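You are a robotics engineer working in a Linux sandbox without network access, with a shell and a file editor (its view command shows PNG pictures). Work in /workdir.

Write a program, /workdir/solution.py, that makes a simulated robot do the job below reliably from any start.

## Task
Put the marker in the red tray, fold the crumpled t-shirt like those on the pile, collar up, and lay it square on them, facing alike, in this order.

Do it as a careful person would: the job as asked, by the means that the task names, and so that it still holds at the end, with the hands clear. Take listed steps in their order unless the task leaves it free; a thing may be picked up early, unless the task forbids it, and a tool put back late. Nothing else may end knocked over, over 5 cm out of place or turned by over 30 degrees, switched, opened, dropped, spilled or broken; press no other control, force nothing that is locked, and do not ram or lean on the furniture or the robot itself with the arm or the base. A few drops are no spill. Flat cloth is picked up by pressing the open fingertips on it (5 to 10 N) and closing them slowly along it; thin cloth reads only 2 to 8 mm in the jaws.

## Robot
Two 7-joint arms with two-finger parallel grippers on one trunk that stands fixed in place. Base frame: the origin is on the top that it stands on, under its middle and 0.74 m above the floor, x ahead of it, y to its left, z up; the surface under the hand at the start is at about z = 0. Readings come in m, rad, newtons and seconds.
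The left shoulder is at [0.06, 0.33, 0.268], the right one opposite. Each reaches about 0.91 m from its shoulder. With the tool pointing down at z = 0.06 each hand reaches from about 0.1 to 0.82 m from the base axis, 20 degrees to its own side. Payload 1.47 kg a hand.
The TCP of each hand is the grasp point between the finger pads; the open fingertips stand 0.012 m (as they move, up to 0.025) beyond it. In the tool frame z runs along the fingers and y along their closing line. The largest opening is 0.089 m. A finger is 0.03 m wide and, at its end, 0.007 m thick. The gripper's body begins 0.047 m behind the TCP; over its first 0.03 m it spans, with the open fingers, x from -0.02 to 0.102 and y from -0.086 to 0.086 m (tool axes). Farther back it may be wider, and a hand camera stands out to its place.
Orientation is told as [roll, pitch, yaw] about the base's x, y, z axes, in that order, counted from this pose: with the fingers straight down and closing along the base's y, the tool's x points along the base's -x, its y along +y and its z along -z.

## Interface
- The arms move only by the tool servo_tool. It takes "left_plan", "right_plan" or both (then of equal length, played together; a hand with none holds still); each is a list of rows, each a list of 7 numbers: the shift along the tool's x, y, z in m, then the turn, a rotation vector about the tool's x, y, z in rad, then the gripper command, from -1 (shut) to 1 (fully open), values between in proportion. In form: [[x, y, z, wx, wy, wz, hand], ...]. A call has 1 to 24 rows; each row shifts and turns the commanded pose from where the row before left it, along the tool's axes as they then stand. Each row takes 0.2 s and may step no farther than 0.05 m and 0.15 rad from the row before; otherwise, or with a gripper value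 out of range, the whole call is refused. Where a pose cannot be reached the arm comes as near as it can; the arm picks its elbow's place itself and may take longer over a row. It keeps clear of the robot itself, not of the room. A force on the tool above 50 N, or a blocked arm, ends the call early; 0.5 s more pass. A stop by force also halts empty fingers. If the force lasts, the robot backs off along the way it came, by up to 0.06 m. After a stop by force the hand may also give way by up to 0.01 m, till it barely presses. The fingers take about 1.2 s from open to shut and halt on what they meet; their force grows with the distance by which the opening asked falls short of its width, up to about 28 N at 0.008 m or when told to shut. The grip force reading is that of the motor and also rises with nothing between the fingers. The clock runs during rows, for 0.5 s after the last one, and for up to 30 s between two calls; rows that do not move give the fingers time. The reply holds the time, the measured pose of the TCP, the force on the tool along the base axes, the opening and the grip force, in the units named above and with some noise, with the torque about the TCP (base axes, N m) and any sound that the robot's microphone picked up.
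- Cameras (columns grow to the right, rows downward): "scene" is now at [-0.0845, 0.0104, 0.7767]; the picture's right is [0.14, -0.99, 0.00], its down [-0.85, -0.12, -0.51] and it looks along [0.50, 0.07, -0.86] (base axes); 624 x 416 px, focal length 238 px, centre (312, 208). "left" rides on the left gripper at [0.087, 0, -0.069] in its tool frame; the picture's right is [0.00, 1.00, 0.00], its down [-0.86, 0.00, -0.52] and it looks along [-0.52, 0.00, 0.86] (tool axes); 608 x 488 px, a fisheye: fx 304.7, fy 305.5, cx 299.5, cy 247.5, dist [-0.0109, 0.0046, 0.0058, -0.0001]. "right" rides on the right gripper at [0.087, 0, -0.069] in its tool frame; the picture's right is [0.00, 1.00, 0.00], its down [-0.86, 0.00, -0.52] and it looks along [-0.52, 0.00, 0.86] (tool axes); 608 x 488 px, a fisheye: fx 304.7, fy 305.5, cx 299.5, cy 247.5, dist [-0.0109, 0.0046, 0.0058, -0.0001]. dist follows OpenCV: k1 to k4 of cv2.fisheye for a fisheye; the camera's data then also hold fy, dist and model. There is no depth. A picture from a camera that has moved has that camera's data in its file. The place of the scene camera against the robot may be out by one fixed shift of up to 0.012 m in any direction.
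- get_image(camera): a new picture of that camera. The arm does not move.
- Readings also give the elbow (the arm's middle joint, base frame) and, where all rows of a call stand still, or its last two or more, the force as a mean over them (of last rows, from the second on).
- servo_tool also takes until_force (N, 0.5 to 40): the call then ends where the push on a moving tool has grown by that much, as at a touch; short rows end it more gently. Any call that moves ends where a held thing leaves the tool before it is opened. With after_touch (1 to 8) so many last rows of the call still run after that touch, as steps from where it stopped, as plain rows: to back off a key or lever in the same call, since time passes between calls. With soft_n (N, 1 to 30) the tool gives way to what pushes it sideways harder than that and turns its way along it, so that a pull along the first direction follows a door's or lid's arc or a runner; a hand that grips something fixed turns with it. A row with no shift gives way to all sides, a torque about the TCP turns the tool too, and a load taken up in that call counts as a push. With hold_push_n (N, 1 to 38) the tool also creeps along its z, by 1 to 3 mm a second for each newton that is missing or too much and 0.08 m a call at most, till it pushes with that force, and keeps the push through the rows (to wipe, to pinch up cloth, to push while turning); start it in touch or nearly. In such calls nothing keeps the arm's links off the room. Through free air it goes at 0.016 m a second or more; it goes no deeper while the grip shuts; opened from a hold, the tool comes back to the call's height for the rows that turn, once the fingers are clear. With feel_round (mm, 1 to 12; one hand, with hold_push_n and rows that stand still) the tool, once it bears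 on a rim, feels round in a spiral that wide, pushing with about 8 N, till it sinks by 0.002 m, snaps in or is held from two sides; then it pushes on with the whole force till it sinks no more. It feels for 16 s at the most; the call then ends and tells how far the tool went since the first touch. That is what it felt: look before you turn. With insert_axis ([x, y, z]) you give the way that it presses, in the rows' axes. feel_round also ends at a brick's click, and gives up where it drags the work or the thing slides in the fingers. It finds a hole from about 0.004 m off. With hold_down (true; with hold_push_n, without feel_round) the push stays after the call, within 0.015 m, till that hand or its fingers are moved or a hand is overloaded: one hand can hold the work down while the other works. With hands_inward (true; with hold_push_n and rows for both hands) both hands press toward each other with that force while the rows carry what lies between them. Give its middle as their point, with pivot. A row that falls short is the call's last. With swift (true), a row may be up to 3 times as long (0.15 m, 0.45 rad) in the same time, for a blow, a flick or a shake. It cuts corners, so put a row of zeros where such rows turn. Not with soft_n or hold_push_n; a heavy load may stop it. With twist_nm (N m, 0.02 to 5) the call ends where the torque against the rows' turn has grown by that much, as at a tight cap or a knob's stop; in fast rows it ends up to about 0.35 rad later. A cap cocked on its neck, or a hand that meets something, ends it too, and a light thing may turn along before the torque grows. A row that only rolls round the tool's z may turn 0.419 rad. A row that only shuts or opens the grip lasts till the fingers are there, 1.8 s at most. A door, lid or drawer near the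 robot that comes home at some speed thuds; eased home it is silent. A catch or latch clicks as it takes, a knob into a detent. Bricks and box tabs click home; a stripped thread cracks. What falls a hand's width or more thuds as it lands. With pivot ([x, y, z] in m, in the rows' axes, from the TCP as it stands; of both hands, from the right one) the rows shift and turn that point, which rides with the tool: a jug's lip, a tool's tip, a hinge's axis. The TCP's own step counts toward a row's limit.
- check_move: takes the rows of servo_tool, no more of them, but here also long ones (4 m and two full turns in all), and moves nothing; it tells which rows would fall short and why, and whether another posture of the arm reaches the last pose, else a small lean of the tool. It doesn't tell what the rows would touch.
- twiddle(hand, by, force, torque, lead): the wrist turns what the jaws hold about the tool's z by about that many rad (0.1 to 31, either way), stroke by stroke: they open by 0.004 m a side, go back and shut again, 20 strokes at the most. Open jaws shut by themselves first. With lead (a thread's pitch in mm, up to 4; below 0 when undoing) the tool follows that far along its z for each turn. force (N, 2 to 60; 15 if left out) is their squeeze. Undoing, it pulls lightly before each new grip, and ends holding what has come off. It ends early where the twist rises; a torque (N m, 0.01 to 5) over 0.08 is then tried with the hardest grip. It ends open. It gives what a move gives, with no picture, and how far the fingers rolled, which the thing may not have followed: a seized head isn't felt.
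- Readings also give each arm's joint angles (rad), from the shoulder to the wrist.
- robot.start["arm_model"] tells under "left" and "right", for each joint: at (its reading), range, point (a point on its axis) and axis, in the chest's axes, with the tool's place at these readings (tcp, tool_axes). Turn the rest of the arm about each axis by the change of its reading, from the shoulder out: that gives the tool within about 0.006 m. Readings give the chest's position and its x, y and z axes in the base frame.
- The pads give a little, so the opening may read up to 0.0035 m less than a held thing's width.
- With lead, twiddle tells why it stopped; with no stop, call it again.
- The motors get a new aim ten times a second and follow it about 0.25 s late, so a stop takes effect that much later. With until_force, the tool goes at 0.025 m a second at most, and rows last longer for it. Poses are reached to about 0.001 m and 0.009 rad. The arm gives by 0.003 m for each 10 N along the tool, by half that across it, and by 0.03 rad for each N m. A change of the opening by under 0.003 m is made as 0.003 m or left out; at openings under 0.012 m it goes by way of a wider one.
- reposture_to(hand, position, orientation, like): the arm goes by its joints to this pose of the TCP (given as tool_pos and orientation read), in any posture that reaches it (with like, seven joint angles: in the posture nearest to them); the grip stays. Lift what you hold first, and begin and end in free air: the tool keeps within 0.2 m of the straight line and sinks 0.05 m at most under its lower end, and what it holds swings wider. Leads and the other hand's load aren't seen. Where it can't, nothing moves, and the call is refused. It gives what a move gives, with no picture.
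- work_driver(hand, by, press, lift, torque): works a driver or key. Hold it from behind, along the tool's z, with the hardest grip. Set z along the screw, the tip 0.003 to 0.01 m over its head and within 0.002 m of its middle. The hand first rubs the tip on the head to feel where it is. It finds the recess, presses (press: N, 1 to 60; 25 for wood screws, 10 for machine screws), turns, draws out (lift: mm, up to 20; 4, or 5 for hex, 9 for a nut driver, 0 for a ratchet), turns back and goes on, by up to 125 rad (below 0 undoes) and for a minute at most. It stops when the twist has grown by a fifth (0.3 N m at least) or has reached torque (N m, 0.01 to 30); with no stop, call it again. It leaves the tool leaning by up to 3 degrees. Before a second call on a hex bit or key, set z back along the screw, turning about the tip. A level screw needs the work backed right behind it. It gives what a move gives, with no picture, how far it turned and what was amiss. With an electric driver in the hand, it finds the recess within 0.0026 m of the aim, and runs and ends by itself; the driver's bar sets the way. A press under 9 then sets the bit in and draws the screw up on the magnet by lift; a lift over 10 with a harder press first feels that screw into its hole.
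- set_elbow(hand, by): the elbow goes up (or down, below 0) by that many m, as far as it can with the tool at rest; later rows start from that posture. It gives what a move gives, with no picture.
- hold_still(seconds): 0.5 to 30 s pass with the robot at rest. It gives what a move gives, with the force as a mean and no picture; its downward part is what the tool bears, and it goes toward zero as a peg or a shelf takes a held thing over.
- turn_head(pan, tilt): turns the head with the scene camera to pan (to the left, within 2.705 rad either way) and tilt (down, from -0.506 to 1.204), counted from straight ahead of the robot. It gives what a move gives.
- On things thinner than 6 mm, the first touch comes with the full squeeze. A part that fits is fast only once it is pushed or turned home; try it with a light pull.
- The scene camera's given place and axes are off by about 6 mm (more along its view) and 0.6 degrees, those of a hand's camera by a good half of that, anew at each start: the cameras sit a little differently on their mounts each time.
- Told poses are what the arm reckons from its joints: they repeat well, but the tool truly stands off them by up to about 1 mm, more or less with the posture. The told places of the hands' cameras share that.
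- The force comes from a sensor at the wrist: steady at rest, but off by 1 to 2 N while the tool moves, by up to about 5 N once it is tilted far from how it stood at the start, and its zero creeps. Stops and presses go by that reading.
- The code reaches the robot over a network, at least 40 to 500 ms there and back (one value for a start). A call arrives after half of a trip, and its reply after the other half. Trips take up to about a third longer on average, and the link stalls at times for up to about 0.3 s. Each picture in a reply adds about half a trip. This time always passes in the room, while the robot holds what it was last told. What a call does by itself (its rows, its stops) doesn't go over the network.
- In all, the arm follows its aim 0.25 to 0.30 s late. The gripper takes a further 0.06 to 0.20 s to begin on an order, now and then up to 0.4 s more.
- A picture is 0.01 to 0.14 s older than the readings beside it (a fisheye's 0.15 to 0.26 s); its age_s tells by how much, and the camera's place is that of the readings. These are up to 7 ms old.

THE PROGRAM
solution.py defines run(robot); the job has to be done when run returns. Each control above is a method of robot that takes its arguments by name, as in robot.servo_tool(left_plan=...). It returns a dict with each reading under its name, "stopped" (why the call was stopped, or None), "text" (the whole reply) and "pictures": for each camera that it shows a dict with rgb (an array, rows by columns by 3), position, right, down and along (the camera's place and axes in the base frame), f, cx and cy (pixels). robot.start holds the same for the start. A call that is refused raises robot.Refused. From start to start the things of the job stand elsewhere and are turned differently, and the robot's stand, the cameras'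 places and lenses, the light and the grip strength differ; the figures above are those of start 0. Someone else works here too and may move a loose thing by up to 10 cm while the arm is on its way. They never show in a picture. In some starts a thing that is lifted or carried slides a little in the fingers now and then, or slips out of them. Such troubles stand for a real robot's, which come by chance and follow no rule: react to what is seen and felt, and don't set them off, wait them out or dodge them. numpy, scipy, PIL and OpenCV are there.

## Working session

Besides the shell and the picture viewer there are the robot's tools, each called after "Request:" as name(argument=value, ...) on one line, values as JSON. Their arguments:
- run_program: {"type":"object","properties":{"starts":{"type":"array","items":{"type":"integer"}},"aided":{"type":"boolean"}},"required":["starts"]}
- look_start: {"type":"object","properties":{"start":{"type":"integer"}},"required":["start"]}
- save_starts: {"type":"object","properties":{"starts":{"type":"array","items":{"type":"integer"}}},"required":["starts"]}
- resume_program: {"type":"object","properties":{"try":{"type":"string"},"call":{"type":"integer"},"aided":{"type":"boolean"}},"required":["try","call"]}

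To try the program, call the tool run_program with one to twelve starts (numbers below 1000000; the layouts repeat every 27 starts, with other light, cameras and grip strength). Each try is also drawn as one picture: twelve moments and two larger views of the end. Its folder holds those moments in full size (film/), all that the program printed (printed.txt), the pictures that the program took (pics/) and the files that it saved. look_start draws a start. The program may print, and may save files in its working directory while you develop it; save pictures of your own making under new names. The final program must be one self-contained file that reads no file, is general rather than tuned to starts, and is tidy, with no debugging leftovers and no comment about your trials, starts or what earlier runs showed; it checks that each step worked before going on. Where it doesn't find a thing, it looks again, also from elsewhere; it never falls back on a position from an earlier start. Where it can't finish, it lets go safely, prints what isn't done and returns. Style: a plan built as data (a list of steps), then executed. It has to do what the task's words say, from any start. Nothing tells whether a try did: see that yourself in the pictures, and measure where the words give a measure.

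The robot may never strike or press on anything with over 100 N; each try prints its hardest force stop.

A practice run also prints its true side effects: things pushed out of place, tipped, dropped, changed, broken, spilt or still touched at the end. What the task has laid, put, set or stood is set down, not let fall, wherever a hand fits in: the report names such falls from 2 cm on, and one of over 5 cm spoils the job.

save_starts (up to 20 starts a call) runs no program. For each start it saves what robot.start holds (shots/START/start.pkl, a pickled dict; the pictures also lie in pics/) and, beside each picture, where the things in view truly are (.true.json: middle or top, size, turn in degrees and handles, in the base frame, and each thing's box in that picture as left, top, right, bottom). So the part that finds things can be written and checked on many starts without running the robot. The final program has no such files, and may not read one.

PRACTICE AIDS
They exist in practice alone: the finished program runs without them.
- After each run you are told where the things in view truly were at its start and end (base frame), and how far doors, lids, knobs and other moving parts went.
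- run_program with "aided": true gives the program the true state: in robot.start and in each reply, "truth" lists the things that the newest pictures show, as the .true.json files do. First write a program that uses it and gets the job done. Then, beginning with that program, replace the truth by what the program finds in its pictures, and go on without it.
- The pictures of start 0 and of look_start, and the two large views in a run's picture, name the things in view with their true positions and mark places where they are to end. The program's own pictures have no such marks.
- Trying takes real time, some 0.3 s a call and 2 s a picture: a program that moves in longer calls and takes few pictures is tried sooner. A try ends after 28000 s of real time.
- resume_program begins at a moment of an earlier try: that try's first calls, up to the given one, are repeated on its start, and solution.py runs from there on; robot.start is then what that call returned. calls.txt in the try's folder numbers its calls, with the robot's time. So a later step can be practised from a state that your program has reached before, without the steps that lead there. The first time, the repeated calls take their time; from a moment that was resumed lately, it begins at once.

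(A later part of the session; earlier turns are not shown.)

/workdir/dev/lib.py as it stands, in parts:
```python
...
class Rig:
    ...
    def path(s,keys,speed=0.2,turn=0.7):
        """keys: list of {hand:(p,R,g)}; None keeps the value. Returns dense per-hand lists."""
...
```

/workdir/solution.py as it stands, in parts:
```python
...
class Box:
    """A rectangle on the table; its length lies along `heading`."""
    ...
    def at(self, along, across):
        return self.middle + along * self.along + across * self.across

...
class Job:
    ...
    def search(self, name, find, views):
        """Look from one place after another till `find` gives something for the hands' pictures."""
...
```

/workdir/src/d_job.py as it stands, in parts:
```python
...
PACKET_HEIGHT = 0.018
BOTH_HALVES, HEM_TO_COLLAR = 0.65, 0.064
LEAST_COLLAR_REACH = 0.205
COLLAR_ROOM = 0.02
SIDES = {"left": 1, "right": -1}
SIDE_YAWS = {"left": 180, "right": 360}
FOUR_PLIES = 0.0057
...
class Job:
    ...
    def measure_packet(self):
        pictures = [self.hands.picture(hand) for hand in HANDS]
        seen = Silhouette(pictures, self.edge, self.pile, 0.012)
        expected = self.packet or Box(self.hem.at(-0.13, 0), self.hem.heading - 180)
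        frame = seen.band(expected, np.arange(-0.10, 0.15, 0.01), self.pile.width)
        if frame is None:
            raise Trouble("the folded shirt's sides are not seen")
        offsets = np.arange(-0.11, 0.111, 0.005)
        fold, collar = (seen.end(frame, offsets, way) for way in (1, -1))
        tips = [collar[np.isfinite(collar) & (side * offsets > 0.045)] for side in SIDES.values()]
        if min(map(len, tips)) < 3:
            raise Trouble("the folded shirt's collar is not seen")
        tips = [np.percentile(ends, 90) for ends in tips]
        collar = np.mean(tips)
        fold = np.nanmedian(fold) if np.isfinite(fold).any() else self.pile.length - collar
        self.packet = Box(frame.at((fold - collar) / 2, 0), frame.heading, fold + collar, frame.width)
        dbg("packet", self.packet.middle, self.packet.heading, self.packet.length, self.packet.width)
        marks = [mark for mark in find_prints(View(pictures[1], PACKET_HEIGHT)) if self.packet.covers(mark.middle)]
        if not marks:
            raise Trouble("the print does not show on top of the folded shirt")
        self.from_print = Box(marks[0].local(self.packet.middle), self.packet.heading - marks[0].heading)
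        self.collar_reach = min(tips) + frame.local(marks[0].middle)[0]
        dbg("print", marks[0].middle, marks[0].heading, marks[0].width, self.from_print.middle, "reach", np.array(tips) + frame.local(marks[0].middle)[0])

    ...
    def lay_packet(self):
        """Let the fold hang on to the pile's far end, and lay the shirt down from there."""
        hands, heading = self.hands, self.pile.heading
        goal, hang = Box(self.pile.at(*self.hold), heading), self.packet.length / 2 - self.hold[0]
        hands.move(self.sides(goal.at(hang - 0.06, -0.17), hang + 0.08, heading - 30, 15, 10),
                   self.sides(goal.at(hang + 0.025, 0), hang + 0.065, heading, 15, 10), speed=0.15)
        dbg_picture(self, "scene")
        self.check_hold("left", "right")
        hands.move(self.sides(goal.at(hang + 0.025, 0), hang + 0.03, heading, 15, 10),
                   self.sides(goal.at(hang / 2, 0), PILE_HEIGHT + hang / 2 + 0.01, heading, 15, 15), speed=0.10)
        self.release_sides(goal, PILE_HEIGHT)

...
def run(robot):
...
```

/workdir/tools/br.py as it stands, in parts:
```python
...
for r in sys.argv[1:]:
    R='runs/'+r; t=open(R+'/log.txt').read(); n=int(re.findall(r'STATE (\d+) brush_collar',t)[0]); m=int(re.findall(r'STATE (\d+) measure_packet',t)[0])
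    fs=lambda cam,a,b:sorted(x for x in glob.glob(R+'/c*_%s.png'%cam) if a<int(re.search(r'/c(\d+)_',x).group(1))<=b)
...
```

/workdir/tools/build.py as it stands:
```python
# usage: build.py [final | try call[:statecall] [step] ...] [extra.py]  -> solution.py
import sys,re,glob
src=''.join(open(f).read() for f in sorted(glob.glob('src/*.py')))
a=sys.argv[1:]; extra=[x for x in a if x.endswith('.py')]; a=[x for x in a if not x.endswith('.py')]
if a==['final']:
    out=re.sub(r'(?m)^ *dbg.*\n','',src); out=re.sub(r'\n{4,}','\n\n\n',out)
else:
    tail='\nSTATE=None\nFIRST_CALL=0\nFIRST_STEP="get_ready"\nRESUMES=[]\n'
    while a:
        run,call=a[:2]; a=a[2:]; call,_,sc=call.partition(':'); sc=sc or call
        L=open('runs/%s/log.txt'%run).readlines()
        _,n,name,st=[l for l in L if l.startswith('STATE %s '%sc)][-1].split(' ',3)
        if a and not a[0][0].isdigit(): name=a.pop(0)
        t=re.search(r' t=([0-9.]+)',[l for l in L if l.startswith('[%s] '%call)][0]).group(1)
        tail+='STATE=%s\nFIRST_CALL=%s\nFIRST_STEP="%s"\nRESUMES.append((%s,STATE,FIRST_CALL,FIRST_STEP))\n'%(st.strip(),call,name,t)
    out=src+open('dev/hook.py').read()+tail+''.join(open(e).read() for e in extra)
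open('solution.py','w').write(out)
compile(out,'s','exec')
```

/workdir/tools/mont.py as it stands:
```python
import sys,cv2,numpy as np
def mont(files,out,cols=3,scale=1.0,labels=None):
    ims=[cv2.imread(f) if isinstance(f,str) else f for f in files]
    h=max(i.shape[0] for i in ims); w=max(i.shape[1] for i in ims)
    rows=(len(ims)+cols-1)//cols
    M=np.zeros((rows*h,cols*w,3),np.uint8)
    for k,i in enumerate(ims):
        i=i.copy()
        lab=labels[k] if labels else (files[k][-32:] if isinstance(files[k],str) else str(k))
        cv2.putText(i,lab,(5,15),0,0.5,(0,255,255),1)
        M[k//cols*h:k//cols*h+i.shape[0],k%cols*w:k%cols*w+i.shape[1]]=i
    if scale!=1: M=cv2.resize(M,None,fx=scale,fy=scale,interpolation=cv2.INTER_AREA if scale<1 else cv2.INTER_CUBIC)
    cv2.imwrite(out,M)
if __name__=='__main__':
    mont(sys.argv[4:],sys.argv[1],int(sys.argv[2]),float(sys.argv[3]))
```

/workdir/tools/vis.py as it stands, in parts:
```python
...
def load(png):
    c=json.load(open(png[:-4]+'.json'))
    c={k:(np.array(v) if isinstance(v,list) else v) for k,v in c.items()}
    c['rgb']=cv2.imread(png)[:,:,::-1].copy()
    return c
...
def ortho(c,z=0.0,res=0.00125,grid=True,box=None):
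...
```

View /workdir/v/m1.png

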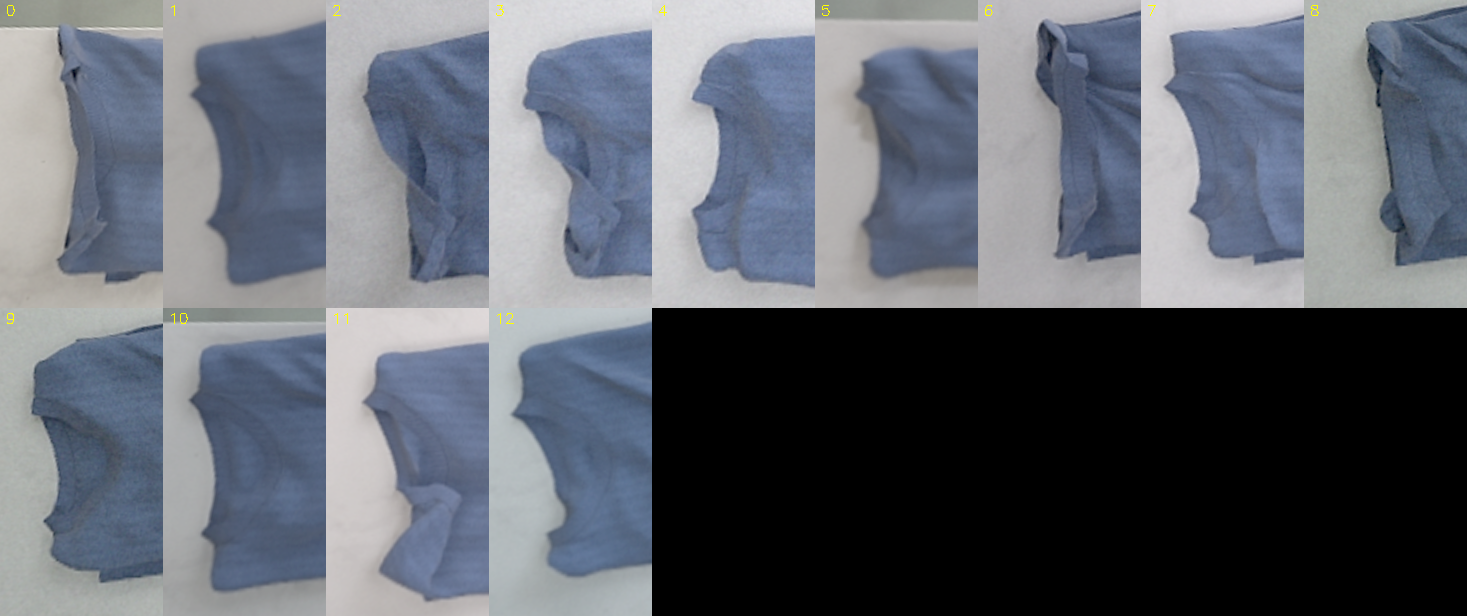

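```bash
cd /workdir; cp src/d_job.py dev/d_job_v11.txt; python3 - <<'E'
s=open('src/d_job.py').read()
def rep(a,b):
    global s
    assert s.count(a)==1,(a,s.count(a)); s=s.replace(a,b)
rep("BOTH_HALVES, HEM_TO_COLLAR = 0.65, 0.064","BOTH_HALVES, HEM_TO_COLLAR = 0.65, 0.076")
rep("COLLAR_ROOM = 0.02\n","COLLAR_ROOM = 0.02\nCREEP_TO_FOLD = 0.008\n")
rep("""        tips = [collar[np.isfinite(collar) & (side * offsets > 0.045)] for side in SIDES.values()]
        if min(map(len, tips)) < 3:
""","""        shoulders = [collar[np.isfinite(collar) & (side * offsets > 0.045)] for side in SIDES.values()]
        if min(map(len, shoulders)) < 3:
""")
rep("""        tips = [np.percentile(ends, 90) for ends in tips]
        collar = np.mean(tips)
""","""        collar = np.mean([np.percentile(ends, 90) for ends in shoulders])
""")
rep("self.collar_reach = min(tips) + frame","self.collar_reach = min(map(np.mean, shoulders)) + frame")
rep("""        goal, hang = Box(self.pile.at(*self.hold), heading), self.packet.length / 2 - self.hold[0]
""","""        goal = Box(self.pile.at(self.hold[0] - CREEP_TO_FOLD, self.hold[1]), heading)
        hang = self.packet.length / 2 - self.hold[0]
""")
open('src/d_job.py','w').write(s)
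E
grep -n "tips" src/d_job.py | grep dbg; python3 tools/build.py final; diff dev/final_v1.py solution.py; cp solution.py dev/final_v2.py; cat dev/hook.py | head -90
```

```text
552:        dbg("print", marks[0].middle, marks[0].heading, marks[0].width, self.from_print.middle, "reach", np.array(tips) + frame.local(marks[0].middle)[0])
596c596
< BOTH_HALVES, HEM_TO_COLLAR = 0.65, 0.064
---
> BOTH_HALVES, HEM_TO_COLLAR = 0.65, 0.076
598a599
> CREEP_TO_FOLD = 0.008
1083,1084c1084,1085
<         tips = [collar[np.isfinite(collar) & (side * offsets > 0.045)] for side in SIDES.values()]
<         if min(map(len, tips)) < 3:
---
>         shoulders = [collar[np.isfinite(collar) & (side * offsets > 0.045)] for side in SIDES.values()]
>         if min(map(len, shoulders)) < 3:
1086,1087c1087
<         tips = [np.percentile(ends, 90) for ends in tips]
<         collar = np.mean(tips)
---
>         collar = np.mean([np.percentile(ends, 90) for ends in shoulders])
1094c1094
<         self.collar_reach = min(tips) + frame.local(marks[0].middle)[0]
---
>         self.collar_reach = min(map(np.mean, shoulders)) + frame.local(marks[0].middle)[0]
1185c1185,1186
<         goal, hang = Box(self.pile.at(*self.hold), heading), self.packet.length / 2 - self.hold[0]
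---
>         goal = Box(self.pile.at(self.hold[0] - CREEP_TO_FOLD, self.hold[1]), heading)
>         hang = self.packet.length / 2 - self.hold[0]


# ======== development hooks
import time, json, pickle, base64, traceback, builtins
np.set_printoptions(precision=4, suppress=True, linewidth=200)
def log(*a):
    with open('log.txt', 'a') as f: builtins.print(*a, file=f)
def print(*a):
    log('PRINT', *a); builtins.print(*a)
class Spy:
    def __init__(s, robot):
        s.r = robot; s.start = robot.start; s.Refused = robot.Refused; s.n = FIRST_CALL; s.t0 = time.time()
    def __getattr__(s, name):
        f = getattr(s.r, name)
        def call(**kw):
            r = f(**kw); s.n += 1
            if name == 'get_image':
                c = r['pictures'][kw['camera']]; tag = 'c%03d_%s' % (s.n, kw['camera'])
                cv2.imwrite(tag + '.png', c['rgb'][:, :, ::-1])
                json.dump({k: (v.tolist() if hasattr(v, 'tolist') else v) for k, v in c.items() if k != 'rgb'}, open(tag + '.json', 'w'))
                log('[%d] pic' % s.n, tag, c.get('age_s'))
                for t in r.get('truth', []) or []:
                    if isinstance(t, dict) and 'own_corners' in t: log('      TRUTH', {k: v for k, v in t.items() if k in ('own_corners', 'corners', 'neck', 'top_z')})
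            elif 'left_tool_pos' in r:
                log('[%d] %s rows=%s t=%.1f real=%.0f %s' % (s.n, name, len(kw.get('left_plan') or kw.get('right_plan') or []), r['clock'], time.time() - s.t0, (r['stopped'] or '')[:150]))
                for h in HANDS:
                    if h + '_plan' in kw or kw.get('hand') == h:
                        log('     ', h[0], r[h + '_tool_pos'], np.round(np.degrees(r[h + '_orientation'])).tolist(), 'F', r[h + '_contact_force'], 'w', r[h + '_gripper_width'], 'q', np.round(r[h + '_joint angles'], 2).tolist(), 'E', r[h + '_elbow'][0] if h + '_elbow' in r else '')
            return r
        return call
_note = Hands.note
def note(self, reply):
    before = dict(self.state); out = _note(self, reply)
    for h in HANDS:
        if before[h] is not self.state[h] and not reply['stopped']: log('   SHORT', h, before[h], self.state[h], reply['text'][:300].replace('\n', ' | '))
    return out
Hands.note = note
def plain(v):
    if isinstance(v, Box): return ('Box', v.middle.tolist(), float(v.heading), float(v.length), float(v.width))
    if isinstance(v, np.ndarray): return ('np', v.tolist()) if v.size < 100 else None
    if isinstance(v, dict): return {k: plain(x) for k, x in v.items()}
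    if isinstance(v, (np.floating, np.integer, np.bool_)): return float(v)
    return v if isinstance(v, (int, float, str, type(None))) else None
def unplain(v):
    if isinstance(v, tuple): return Box(*v[1:]) if v[0] == 'Box' else np.array(v[1])
    if isinstance(v, dict): return {k: unplain(x) for k, x in v.items()}
    return v
def dbg(*a): log('PRINT', *a)
def dbg_picture(job, camera): job.hands.picture(camera)
def dbg_state(job, name):
    log('STATE', job.hands.robot.n, name, repr((plain({k: v for k, v in vars(job).items() if k != 'hands'}), plain(job.hands.state))))
def dbg_restore(job, steps):
    if steps is not PLAN: return 0
    if STATE:
        vars(job).update(unplain(STATE[0])); job.hands.state = unplain(STATE[1])
    return ([s.action.__name__ for s in PLAN] + [FIRST_STEP]).index(FIRST_STEP)
_run = run
def run(robot):
    global STATE, FIRST_CALL, FIRST_STEP
    if RESUMES: _, STATE, FIRST_CALL, FIRST_STEP = min(RESUMES, key=lambda r: abs(r[0] - robot.start['clock']))
    try: _run(Spy(robot))
    except Exception: print(traceback.format_exc()[-900:])
```

Request:
run_program(starts=[411,414])

```text
start 411: the program ran to its end; ended at 286 s after 133 calls; force stops 0; side effects: none; picture: runs/050_start411/film.png
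truly, at the start (base frame, m): marker middle [0.563, 0.412, 0.01], turned 68.0 degrees; red tray top [0.363, -0.19, 0.004], turned 94.0 degrees; blue work t-shirt middle [0.402, 0.204, 0.02], its own corners (two of the hem, then the upper outer ends) [[0.478, -0.049, 0.01], [0.417, 0.145, 0.001], [0.383, 0.245, 0.02], [0.412, -0.061, 0.006]], the middle of its top edge [0.374, 0.158, 0.002], 25% lying open; red tray middle [0.363, -0.19, 0.013], turned 94.0 degrees; folded blue t-shirt middle [0.327, 0.639, 0.029], turned 91.0 degrees; folded blue t-shirt middle [0.321, 0.633, 0.01], turned 89.0 degrees
truly, at the end (base frame, m): marker middle [0.369, -0.194, 0.014], turned -177.0 degrees; red tray top [0.362, -0.187, 0.004], turned 94.0 degrees; blue work t-shirt middle [0.344, 0.651, 0.054], its own corners (two of the hem, then the upper outer ends) [[0.21, 0.592, 0.045], [0.21, 0.713, 0.044], [0.346, 0.65, 0.044], [0.269, 0.614, 0.072]], the middle of its top edge [0.186, 0.67, 0.041], 26% lying open; red tray middle [0.362, -0.187, 0.013], turned 94.0 degrees; folded blue t-shirt middle [0.327, 0.646, 0.029], turned 92.0 degrees; folded blue t-shirt middle [0.321, 0.643, 0.01], turned 89.0 degrees
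Could not see that it lies square: the shirt does not lie square on the pile.
Not done: see that it lies square.

start 414: the program ran to its end; ended at 251 s after 110 calls; force stops 0; side effects: none; picture: runs/050_start414/film.png
truly, at the start (base frame, m): marker middle [0.515, 0.519, 0.01], turned 107.0 degrees; red tray top [0.364, -0.249, 0.004], turned 74.0 degrees; blue work t-shirt middle [0.352, 0.154, 0.02], its own corners (two of the hem, then the upper outer ends) [[0.428, -0.099, 0.01], [0.367, 0.095, 0.001], [0.333, 0.195, 0.02], [0.362, -0.111, 0.006]], the middle of its top edge [0.324, 0.108, 0.002], 25% lying open; folded blue t-shirt middle [0.277, 0.589, 0.029], turned 91.0 degrees; folded blue t-shirt middle [0.271, 0.583, 0.01], turned 89.0 degrees; red tray middle [0.364, -0.249, 0.013], turned 74.0 degrees
truly, at the end (base frame, m): marker middle [0.37, -0.25, 0.014], turned 163.0 degrees; red tray top [0.365, -0.247, 0.004], turned 73.0 degrees; blue work t-shirt middle [0.328, 0.26, 0.016], its own corners (two of the hem, then the upper outer ends) [[0.337, 0.398, 0.007], [0.427, 0.345, 0.016], [0.419, 0.206, 0.024], [0.323, 0.318, 0.012]], the middle of its top edge [0.444, 0.386, 0.002], 26% lying open; red tray middle [0.365, -0.247, 0.013], turned 73.0 degrees
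Could not turn its collar out: the folded shirt's collar is not seen.
Not done: turn its collar out; draw the pile within reach; take hold of the folded shirt; lift it; lay it on the pile; see that it lies square.
```

```bash
cd /workdir; sed -i 's/, "reach", np.array(tips) + frame.local(marks\[0\].middle)\[0\])/, "reach", self.collar_reach)/' src/d_job.py; grep -n -B2 '"reach"' src/d_job.py; cat > tools/seq.py <<'E'
# seq.py run... : all overview pictures after the spread, top-down
import sys,glob; sys.path.insert(0,'tools')
from vis import *
def br(i): return np.clip(255*(i/255.)**0.6,0,255).astype(np.uint8)
ims=[];lab=[]
for r in sys.argv[1:]:
    fs=sorted(glob.glob('runs/%s/pics/*.png'%r)); n=lambda f:int(os.path.basename(f)[:3])
    pairs=[(a,b) for a,b in zip(fs,fs[1:]) if 'left' in a and 'right' in b and n(b)==n(a)+1 and n(a)>60]
    for a,b in pairs:
        pa,pb=load(a),load(b); box=[0.08,0.64,-0.22,0.56]
        A,B=(ortho(p,0.012,res=0.0015,box=box) for p in (pa,pb)); k=int((0.56-0.22)/0.0015)
        if abs(pb['position'][1]+0.03)>0.05: k=A.shape[1]
        B[:,:k]=A[:,:k]; ims.append(br(B)); lab.append('%s %d'%(r,n(a)))
mont(ims,'v/m1.png',3,1,labels=lab)
E
python3 tools/seq.py 050_start414
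```

```text
550-        self.from_print = Box(marks[0].local(self.packet.middle), self.packet.heading - marks[0].heading)
551-        self.collar_reach = min(map(np.mean, shoulders)) + frame.local(marks[0].middle)[0]
552:        dbg("print", marks[0].middle, marks[0].heading, marks[0].width, self.from_print.middle, "reach", self.collar_reach)
```

View /workdir/v/m1.png

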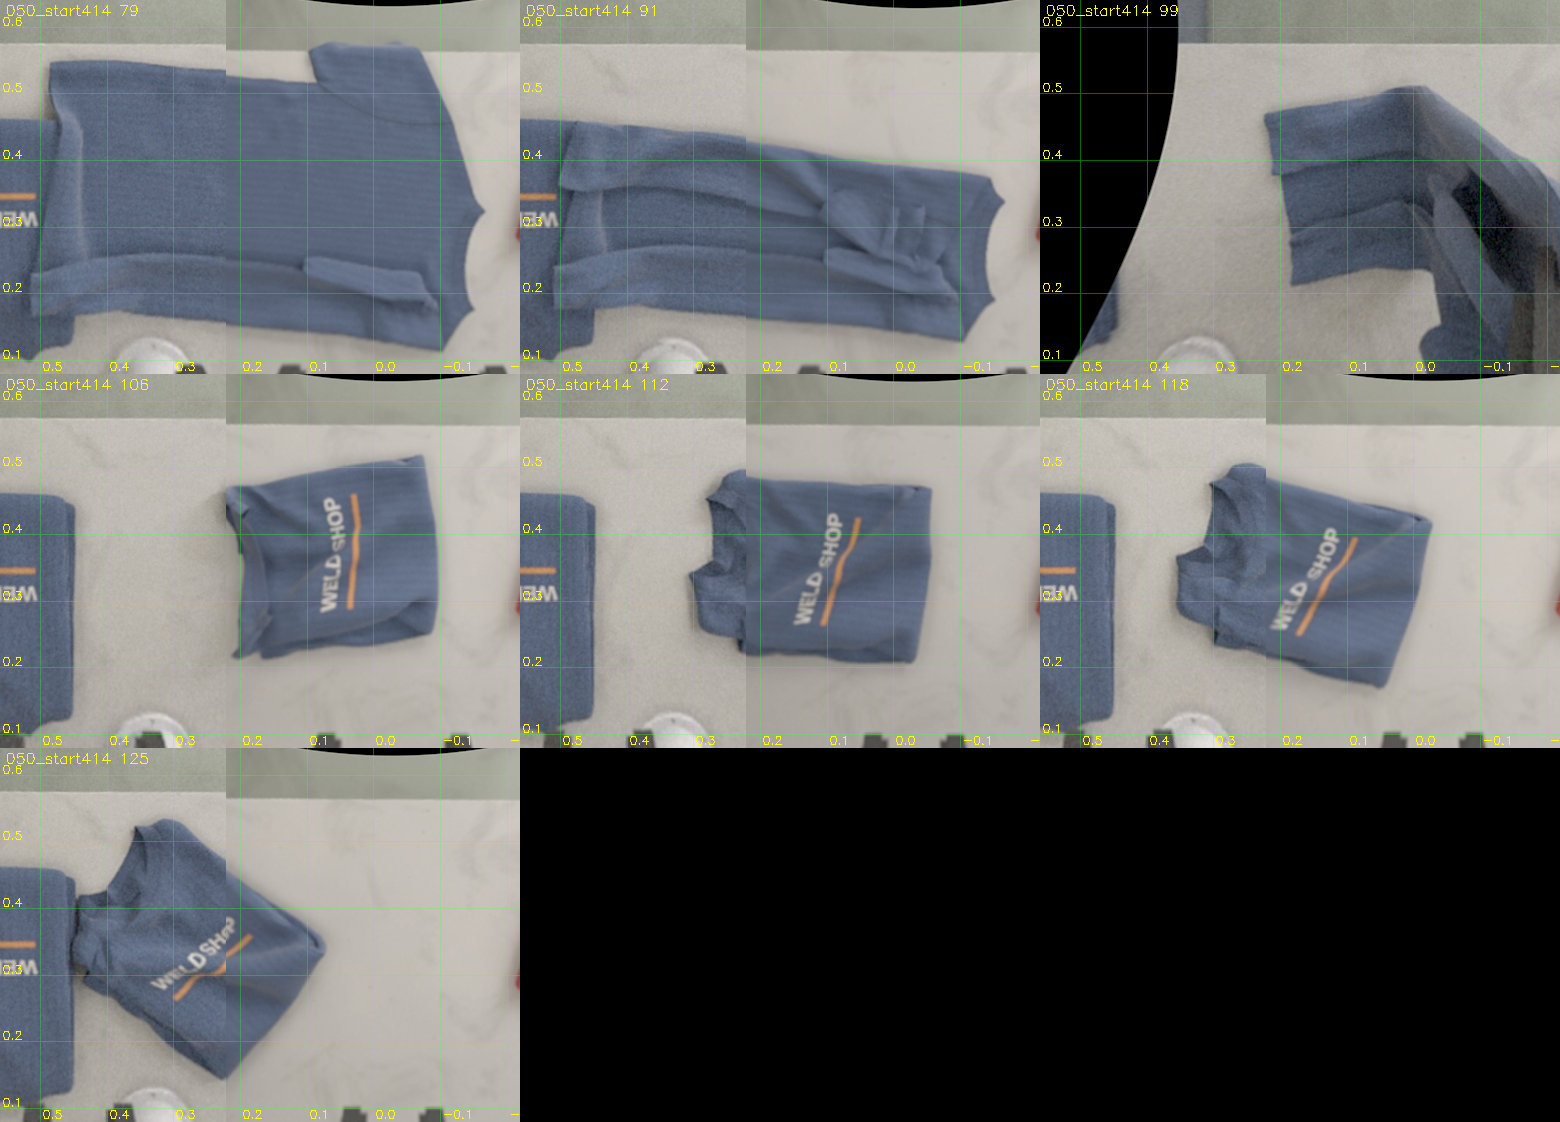

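```bash
cd /workdir; python3 tools/seq.py 050_start411; cp v/m1.png v/m2.png; python3 tools/fin2.py 050_start411
```

```text
050_start411
   edge 0.628
   123 (0.395 0.416) 0.0 deg 0.350 x 0.280
   143 (0.398 0.415) -2.2 deg 0.341 x 0.294
   163 (0.340 0.647) -2.0 deg 0.340 x 0.292
```

View /workdir/v/m2.png

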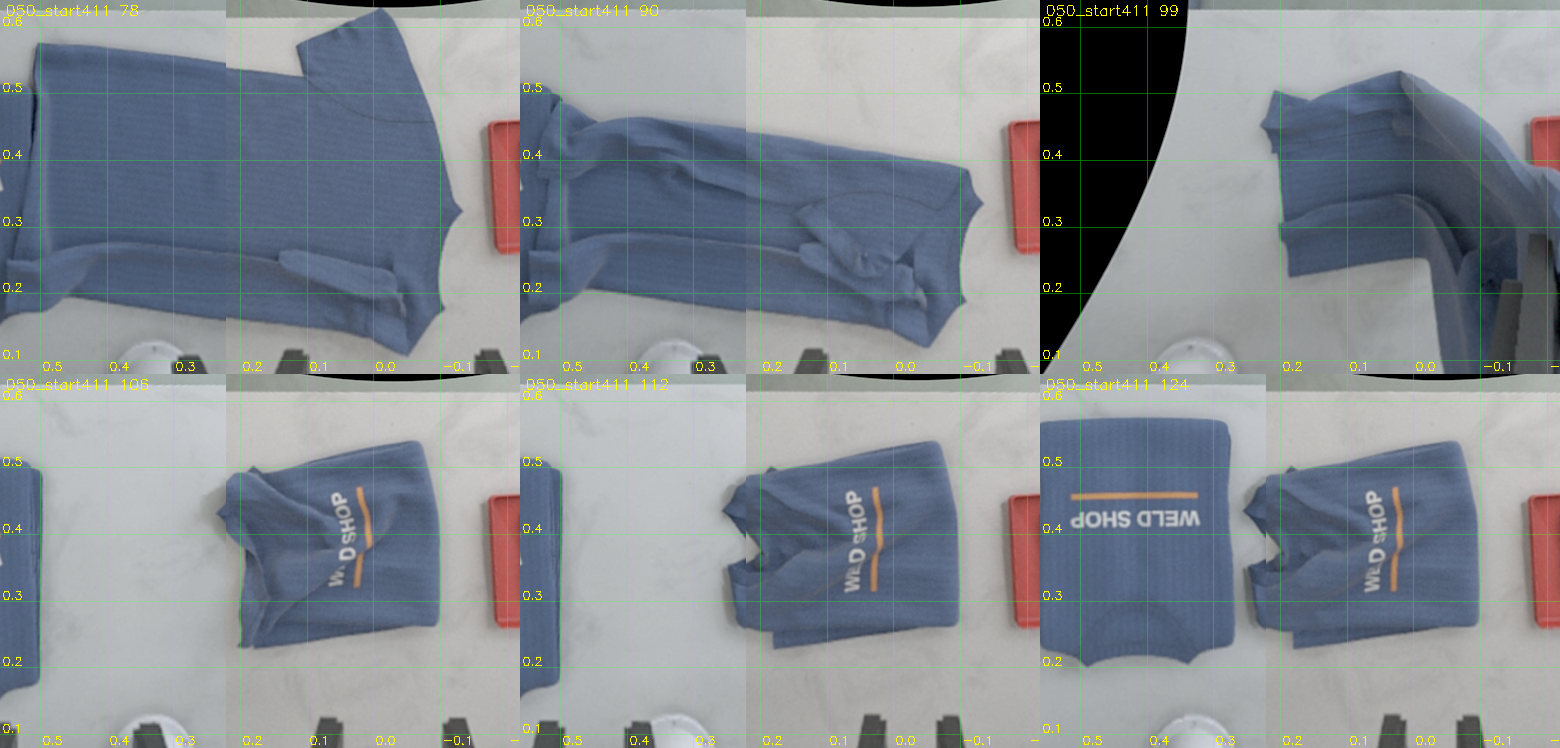

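View /workdir/v/m1.png

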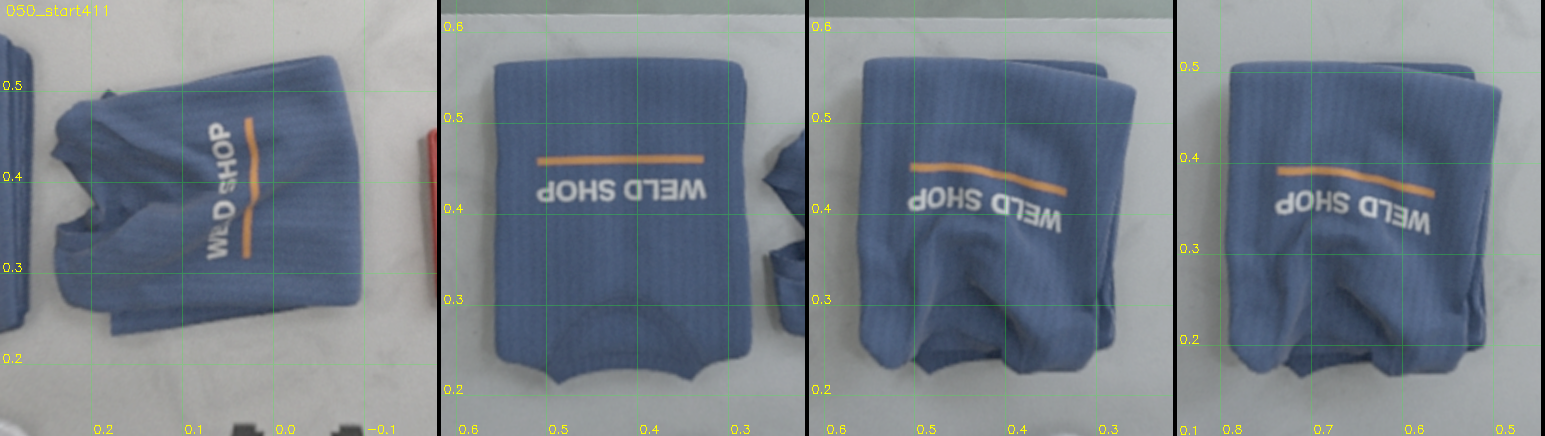

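```bash
cd /workdir; for R in runs/0[2-5]*; do f=$R/solution.py; [ -f $f ] || continue; g=$(grep -E "^SHOULDER_(GRIP|SPAN)" $f | tr '\n' ' '); s=$(grep -E "^FIRST_STEP" $f | tail -1); w=""; [ -f $R/log.txt ] && w=$(awk '/^STATE/{s=$3} /^ +[lr] /{match($0,/ w [0-9.]+/); w=substr($0,RSTART+3,RLENGTH-3); if(s ~ /shoulder/ && w<0.013 && w!=last[$1]){ printf " %s%.1f",$1,w*1000}; last[$1]=w}' $R/log.txt); echo "$(basename $R) | $g | $s | $w"; done
```

```text
020_start14 |  |  |  l2.8 r3.6 l2.4 r3.2
020_start6 |  |  |  l4.8 r2.9 l3.6
021_start14 |  |  | 
022_start14 |  |  | 
023_start100 |  | FIRST_STEP="get_ready" | 
023_start101 |  | FIRST_STEP="get_ready" | 
023_start102 |  | FIRST_STEP="get_ready" | 
023_start103 |  | FIRST_STEP="get_ready" | 
023_start104 |  | FIRST_STEP="get_ready" | 
023_start105 |  | FIRST_STEP="get_ready" | 
023_start106 |  | FIRST_STEP="get_ready" | 
023_start107 |  | FIRST_STEP="get_ready" | 
023_start108 |  | FIRST_STEP="get_ready" | 
023_start109 |  | FIRST_STEP="get_ready" | 
023_start110 |  | FIRST_STEP="get_ready" | 
023_start111 |  | FIRST_STEP="get_ready" | 
024_start34 |  | FIRST_STEP="get_ready" |  l3.7 r3.2 l3.2 r2.8
024_start47 |  | FIRST_STEP="get_ready" |  l4.5 r2.9 l1.9 r2.6
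025_start31 |  | FIRST_STEP="get_ready" |  l6.8 r2.8 l4.4
025_start42 |  | FIRST_STEP="get_ready" |  l6.5 r2.9 l4.7
026_start42 |  | FIRST_STEP="lift_packet" | 
027_start223 |  | FIRST_STEP="get_ready" | 
027_start224 |  | FIRST_STEP="get_ready" |  l4.4 r3.1 l3.1 r2.7
028_start224 | SHOULDER_GRIP = (0.036, 0.033)  | FIRST_STEP="lift_shoulders" |  l5.4 r2.4 l2.7
029_start224 | SHOULDER_GRIP = (0.036, 0.033) SHOULDER_GRIP=(0.013,0.026)  | FIRST_STEP="lift_shoulders" |  l4.8 r4.1 l4.4 r3.7
030_start224 | SHOULDER_GRIP = (0.014, 0.026)  | FIRST_STEP="lift_shoulders" |  l6.1 r4.1 l4.8 r3.7
031_start247 | SHOULDER_GRIP = (0.014, 0.026)  | FIRST_STEP="get_ready" |  l5.6 r6.0 r4.3
031_start250 | SHOULDER_GRIP = (0.014, 0.026)  | FIRST_STEP="get_ready" |  l3.9 r3.5 l3.5 r3.1
032_start224 | SHOULDER_GRIP = (0.014, 0.026)  | FIRST_STEP="lift_shoulders" |  l6.1 r4.1 l4.8 r3.7
033_start224 | SHOULDER_GRIP = (0.014, 0.026)  | FIRST_STEP="lift_shoulders" |  l5.1 r4.1 l4.4 r3.7
034_start224 | SHOULDER_GRIP = (0.014, 0.026)  | FIRST_STEP="lift_shoulders" |  l4.8 r6.5 l4.4 r3.1
035_start224 | SHOULDER_GRIP = (0.014, 0.026) SHOULDER_GRIP = (0.033, 0.031)  | FIRST_STEP="lift_shoulders" |  l2.7 r2.4 l2.4
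036_start224 | SHOULDER_GRIP = (0.014, 0.026) SHOULDER_GRIP = (0.033, 0.031)  | FIRST_STEP="lift_shoulders" |  l2.7 r4.1 r2.7
037_start224 | SHOULDER_GRIP = (0.033, 0.031)  | FIRST_STEP="lift_shoulders" |  l4.1 r3.7 l3.7 r2.7
038_start224 | SHOULDER_GRIP = (0.033, 0.031)  | FIRST_STEP="lift_shoulders" |  l2.4 r5.4 r2.4
039_start271 | SHOULDER_GRIP = (0.029, 0.031)  | FIRST_STEP="get_ready" |  l2.8 r2.8 l2.4
039_start275 | SHOULDER_GRIP = (0.029, 0.031)  | FIRST_STEP="get_ready" |  l7.2 r4.0 l6.7
040_start280 | SHOULDER_GRIP = (0.029, 0.031)  | FIRST_STEP="get_ready" |  l6.5 r6.5 l6.1 r5.5
040_start283 | SHOULDER_GRIP = (0.029, 0.031)  | FIRST_STEP="get_ready" |  l3.6 r3.6 l3.2 r2.8
041_start298 | SHOULDER_GRIP = (0.034, 0.031) SHOULDER_SPAN = 0.205  | FIRST_STEP="get_ready" |  l3.4 r0.0 r2.7 l3.0 r2.3
041_start301 | SHOULDER_GRIP = (0.034, 0.031) SHOULDER_SPAN = 0.205  | FIRST_STEP="get_ready" |  l4.0 r4.0 l3.6 r3.6
042_start298 | SHOULDER_GRIP = (0.034, 0.031) SHOULDER_SPAN, BRUSH_SPAN = 0.205, 0.19  | FIRST_STEP="brush_collar" | 
043_start298 | SHOULDER_GRIP = (0.034, 0.031) SHOULDER_SPAN = 0.205  | FIRST_STEP="brush_collar" | 
044_start298 | SHOULDER_GRIP = (0.034, 0.031) SHOULDER_SPAN = 0.205  | FIRST_STEP="brush_collar" | 
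045_start298 | SHOULDER_GRIP = (0.034, 0.031) SHOULDER_SPAN = 0.205  | FIRST_STEP="brush_collar" | 
046_start298 | SHOULDER_GRIP = (0.034, 0.031) SHOULDER_SPAN = 0.205  | FIRST_STEP="brush_collar" | 
047_start302 | SHOULDER_GRIP = (0.034, 0.031) SHOULDER_SPAN, SKIM_SPAN = 0.205, 0.18  | FIRST_STEP="get_ready" |  l3.5 r3.5 r3.2
047_start303 | SHOULDER_GRIP = (0.034, 0.031) SHOULDER_SPAN, SKIM_SPAN = 0.205, 0.18  | FIRST_STEP="get_ready" |  l6.7 r4.0 l7.6 l6.7
048_start305 | SHOULDER_GRIP = (0.034, 0.031) SHOULDER_SPAN, SKIM_SPAN = 0.205, 0.18  | FIRST_STEP="get_ready" |  l6.4 r4.8 l5.6 l4.8 r4.4
048_start307 | SHOULDER_GRIP = (0.034, 0.031) SHOULDER_SPAN, SKIM_SPAN = 0.205, 0.18  | FIRST_STEP="get_ready" |  l4.4 r4.4 l4.0 r3.6
049_start405 | SHOULDER_GRIP = (0.034, 0.031) SHOULDER_SPAN, SKIM_SPAN = 0.205, 0.18  |  | 
049_start419 | SHOULDER_GRIP = (0.034, 0.031) SHOULDER_SPAN, SKIM_SPAN = 0.205, 0.18  |  | 
050_start411 | SHOULDER_GRIP = (0.034, 0.031) SHOULDER_SPAN, SKIM_SPAN = 0.205, 0.18  |  | 
050_start414 | SHOULDER_GRIP = (0.034, 0.031) SHOULDER_SPAN, SKIM_SPAN = 0.205, 0.18  |  | 
```

```bash
cd /workdir; cat > /tmp/hist.py <<'E'
import sys,glob,re; sys.path.insert(0,'tools')
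from vis import *
def br(i): return np.clip(255*(i/255.)**0.6,0,255).astype(np.uint8)
ims=[];lab=[]
for R in sorted(glob.glob('runs/02[4-9]_*')+glob.glob('runs/03*')+glob.glob('runs/04[0178]*')):
    if not os.path.exists(R+'/log.txt'): continue
    t=open(R+'/log.txt').read()
    n=re.findall(r'STATE (\d+) measure_packet',t)
    if not n: continue
    fs=sorted(x for x in glob.glob(R+'/c*_right.png') if int(re.search(r'c(\d+)_',x).group(1))>int(n[0]))
    if not fs: continue
    ims.append(br(ortho(load(fs[0]),0.015,res=0.0017,grid=False,box=[0.14,0.58,-0.12,0.32]))[:258,:258]); lab.append(R[5:].replace('start',''))
mont(ims,'v/m1.png',6,1,labels=lab)
E
python3 /tmp/hist.py; for r in 029 030 032 033 034 035 036 037 038; do echo "== $r"; sed -n '/^RESUMES.append/,$p' runs/${r}_start224/solution.py | tail -n +2 | cut -c1-170 | head -30; done | head -120
```

```text
== 029

TIDY_UP=[]
PLAN=PLAN[:[s.action.__name__ for s in PLAN].index("fetch_pile")]
SHOULDER_GRIP=(0.013,0.026)
== 030
TIDY_UP=[]
== 032

NARROW = 0.09
def shoulders(self, place, z, heading, narrow=0.0):
    frame = Box(place, heading + self.skew); aims = {}
    for hand, side in (("left", -1), ("right", 1)):
        spot = frame.at(0, side * (self.span - narrow) / 2)
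        aims[hand] = At(spot, z, heading + 90, lean=needed_lean(hand, np.array([*spot, z]), -side * 150 * narrow * frame.across))
    return aims
Job.shoulders = shoulders
def fold_in_half(self):
    hands = self.hands
    seen = self.silhouette(0.008)
    held = (hands.tip("left")[:2] + hands.tip("right")[:2]) / 2
    lying = blobs(morph(seen.cloth & (GRID[..., 1] > held[1] + 0.16), cv2.MORPH_OPEN, 0.02), 0.02)
    rough = Box.between(held, GRID[lying[0]].mean(axis=0))
    guess = Box(rough.at(np.percentile(rough.local(GRID[lying[0]])[:, 0], 97), 0), rough.heading)
    hem, match = seen.fit(along_polyline(np.array([(-0.22, 0.135), (0, 0.13), (0, -0.13), (-0.22, -0.135)])), guess, 0.05, 20)
    dbg("hem", hem.middle, hem.heading, match)
    for back, z, narrow in ((-0.30, 0.30, NARROW), (-0.20, 0.245, NARROW), (-0.12, 0.19, NARROW), (-0.028, 0.085, NARROW), (-0.012, 0.05, NARROW * 0.8), (-0.008, 0.028, 0
        hands.move(self.shoulders(hem.at(back, 0), z, hem.heading, narrow), speed=0.16)
        dbg_picture(self, "left")
    self.let_go({hand: SWEEP * hem.along for hand in HANDS}, slack=0.0, rise=-0.004)
    self.hem = hem
PLAN=[s._replace(action=globals().get(s.action.__name__,s.action),retry_from=None) for s in PLAN]

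TIDY_UP=[]
PLAN=PLAN[:[s.action.__name__ for s in PLAN].index("fetch_pile")]
== 033
def shoulders(self, place, z, heading, narrow=0.0):
    frame = Box(place, heading + self.skew); aims = {}
    for hand, side in (("left", -1), ("right", 1)):
        aims[hand] = At(frame.at(0, side * (self.span - narrow) / 2), z, heading + 90)
    return aims
Job.shoulders = shoulders
def fold_in_half(self):
    hands = self.hands
    seen = self.silhouette(0.008)
    held = (hands.tip("left")[:2] + hands.tip("right")[:2]) / 2
    lying = blobs(morph(seen.cloth & (GRID[..., 1] > held[1] + 0.16), cv2.MORPH_OPEN, 0.02), 0.02)
    rough = Box.between(held, GRID[lying[0]].mean(axis=0))
    guess = Box(rough.at(np.percentile(rough.local(GRID[lying[0]])[:, 0], 97), 0), rough.heading)
    hem, match = seen.fit(along_polyline(np.array([(-0.22, 0.135), (0, 0.13), (0, -0.13), (-0.22, -0.135)])), guess, 0.05, 20)
    dbg("hem", hem.middle, hem.heading, match)
    for back, z, narrow, aside in HALF_PATH:
        hands.move(self.shoulders(hem.at(back, aside), z, hem.heading, narrow), speed=0.16)
        dbg_picture(self, "left")
    self.let_go({hand: SWEEP * hem.along for hand in HANDS}, slack=0.0, rise=-0.004)
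    self.hem = hem
PLAN=[s._replace(action=globals().get(s.action.__name__,s.action),retry_from=None) for s in PLAN]

TIDY_UP=[]
PLAN=PLAN[:[s.action.__name__ for s in PLAN].index("fetch_pile")]
HALF_PATH=((-0.33,0.31,0,0),(-0.20,0.195,0,0),(-0.10,0.11,0,0),(-0.035,0.06,0,0),(-0.008,0.026,0,0))
== 034
def shoulders(self, place, z, heading, narrow=0.0):
    frame = Box(place, heading + self.skew); aims = {}
    for hand, side in (("left", -1), ("right", 1)):
        aims[hand] = At(frame.at(0, side * (self.span - narrow) / 2), z, heading + 90)
    return aims
Job.shoulders = shoulders
def fold_in_half(self):
    hands = self.hands
    seen = self.silhouette(0.008)
    held = (hands.tip("left")[:2] + hands.tip("right")[:2]) / 2
    lying = blobs(morph(seen.cloth & (GRID[..., 1] > held[1] + 0.16), cv2.MORPH_OPEN, 0.02), 0.02)
    rough = Box.between(held, GRID[lying[0]].mean(axis=0))
    guess = Box(rough.at(np.percentile(rough.local(GRID[lying[0]])[:, 0], 97), 0), rough.heading)
    hem, match = seen.fit(along_polyline(np.array([(-0.22, 0.135), (0, 0.13), (0, -0.13), (-0.22, -0.135)])), guess, 0.05, 20)
    dbg("hem", hem.middle, hem.heading, match)
    for part in HALF_PATH:
        hands.move(*[self.shoulders(hem.at(back, aside), z, hem.heading, narrow) for back, z, narrow, aside in part], speed=0.16)
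        dbg_picture(self, "left")
    release(self, hem)
    self.hem = hem
def release(self, hem):
    hands = self.hands
    dbg("ease", self.tension())
    hands.move({hand: At(grip=0.05) for hand in HANDS})
    dbg_picture(self, "left")
    hands.move({hand: At(hands.tip(hand)[:2] + SWEEP * hem.along, 0.02) for hand in HANDS})
    dbg_picture(self, "left")
    hands.move({hand: At(z=0.12) for hand in HANDS}, OVERVIEW)
PLAN=[s._replace(action=globals().get(s.action.__name__,s.action),retry_from=None) for s in PLAN]

== 035
def shoulders(self, place, z, heading, narrow=0.0):
    frame = Box(place, heading + self.skew); aims = {}
    for hand, side in (("left", -1), ("right", 1)):
        aims[hand] = At(frame.at(0, side * (self.span - narrow) / 2), z, heading + 90)
    return aims
Job.shoulders = shoulders
def fold_in_half(self):
    hands = self.hands
    seen = self.silhouette(0.008)
    held = (hands.tip("left")[:2] + hands.tip("right")[:2]) / 2
    lying = blobs(morph(seen.cloth & (GRID[..., 1] > held[1] + 0.16), cv2.MORPH_OPEN, 0.02), 0.02)
    rough = Box.between(held, GRID[lying[0]].mean(axis=0))
    guess = Box(rough.at(np.percentile(rough.local(GRID[lying[0]])[:, 0], 97), 0), rough.heading)
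    hem, match = seen.fit(along_polyline(np.array([(-0.22, 0.135), (0, 0.13), (0, -0.13), (-0.22, -0.135)])), guess, 0.05, 20)
    dbg("hem", hem.middle, hem.heading, match)
    for part in HALF_PATH:
        hands.move(*[self.shoulders(hem.at(back, aside), z, hem.heading, narrow) for back, z, narrow, aside in part], speed=0.16)
        dbg_picture(self, "left")
    release(self, hem)
    self.hem = hem
def release(self, hem):
    hands = self.hands
    dbg("ease", self.tension())
    hands.move({hand: At(grip=0.05) for hand in HANDS})
    dbg_picture(self, "left")
    hands.move({hand: At(hands.tip(hand)[:2] + SWEEP * hem.along, 0.02) for hand in HANDS})
    dbg_picture(self, "left")
```

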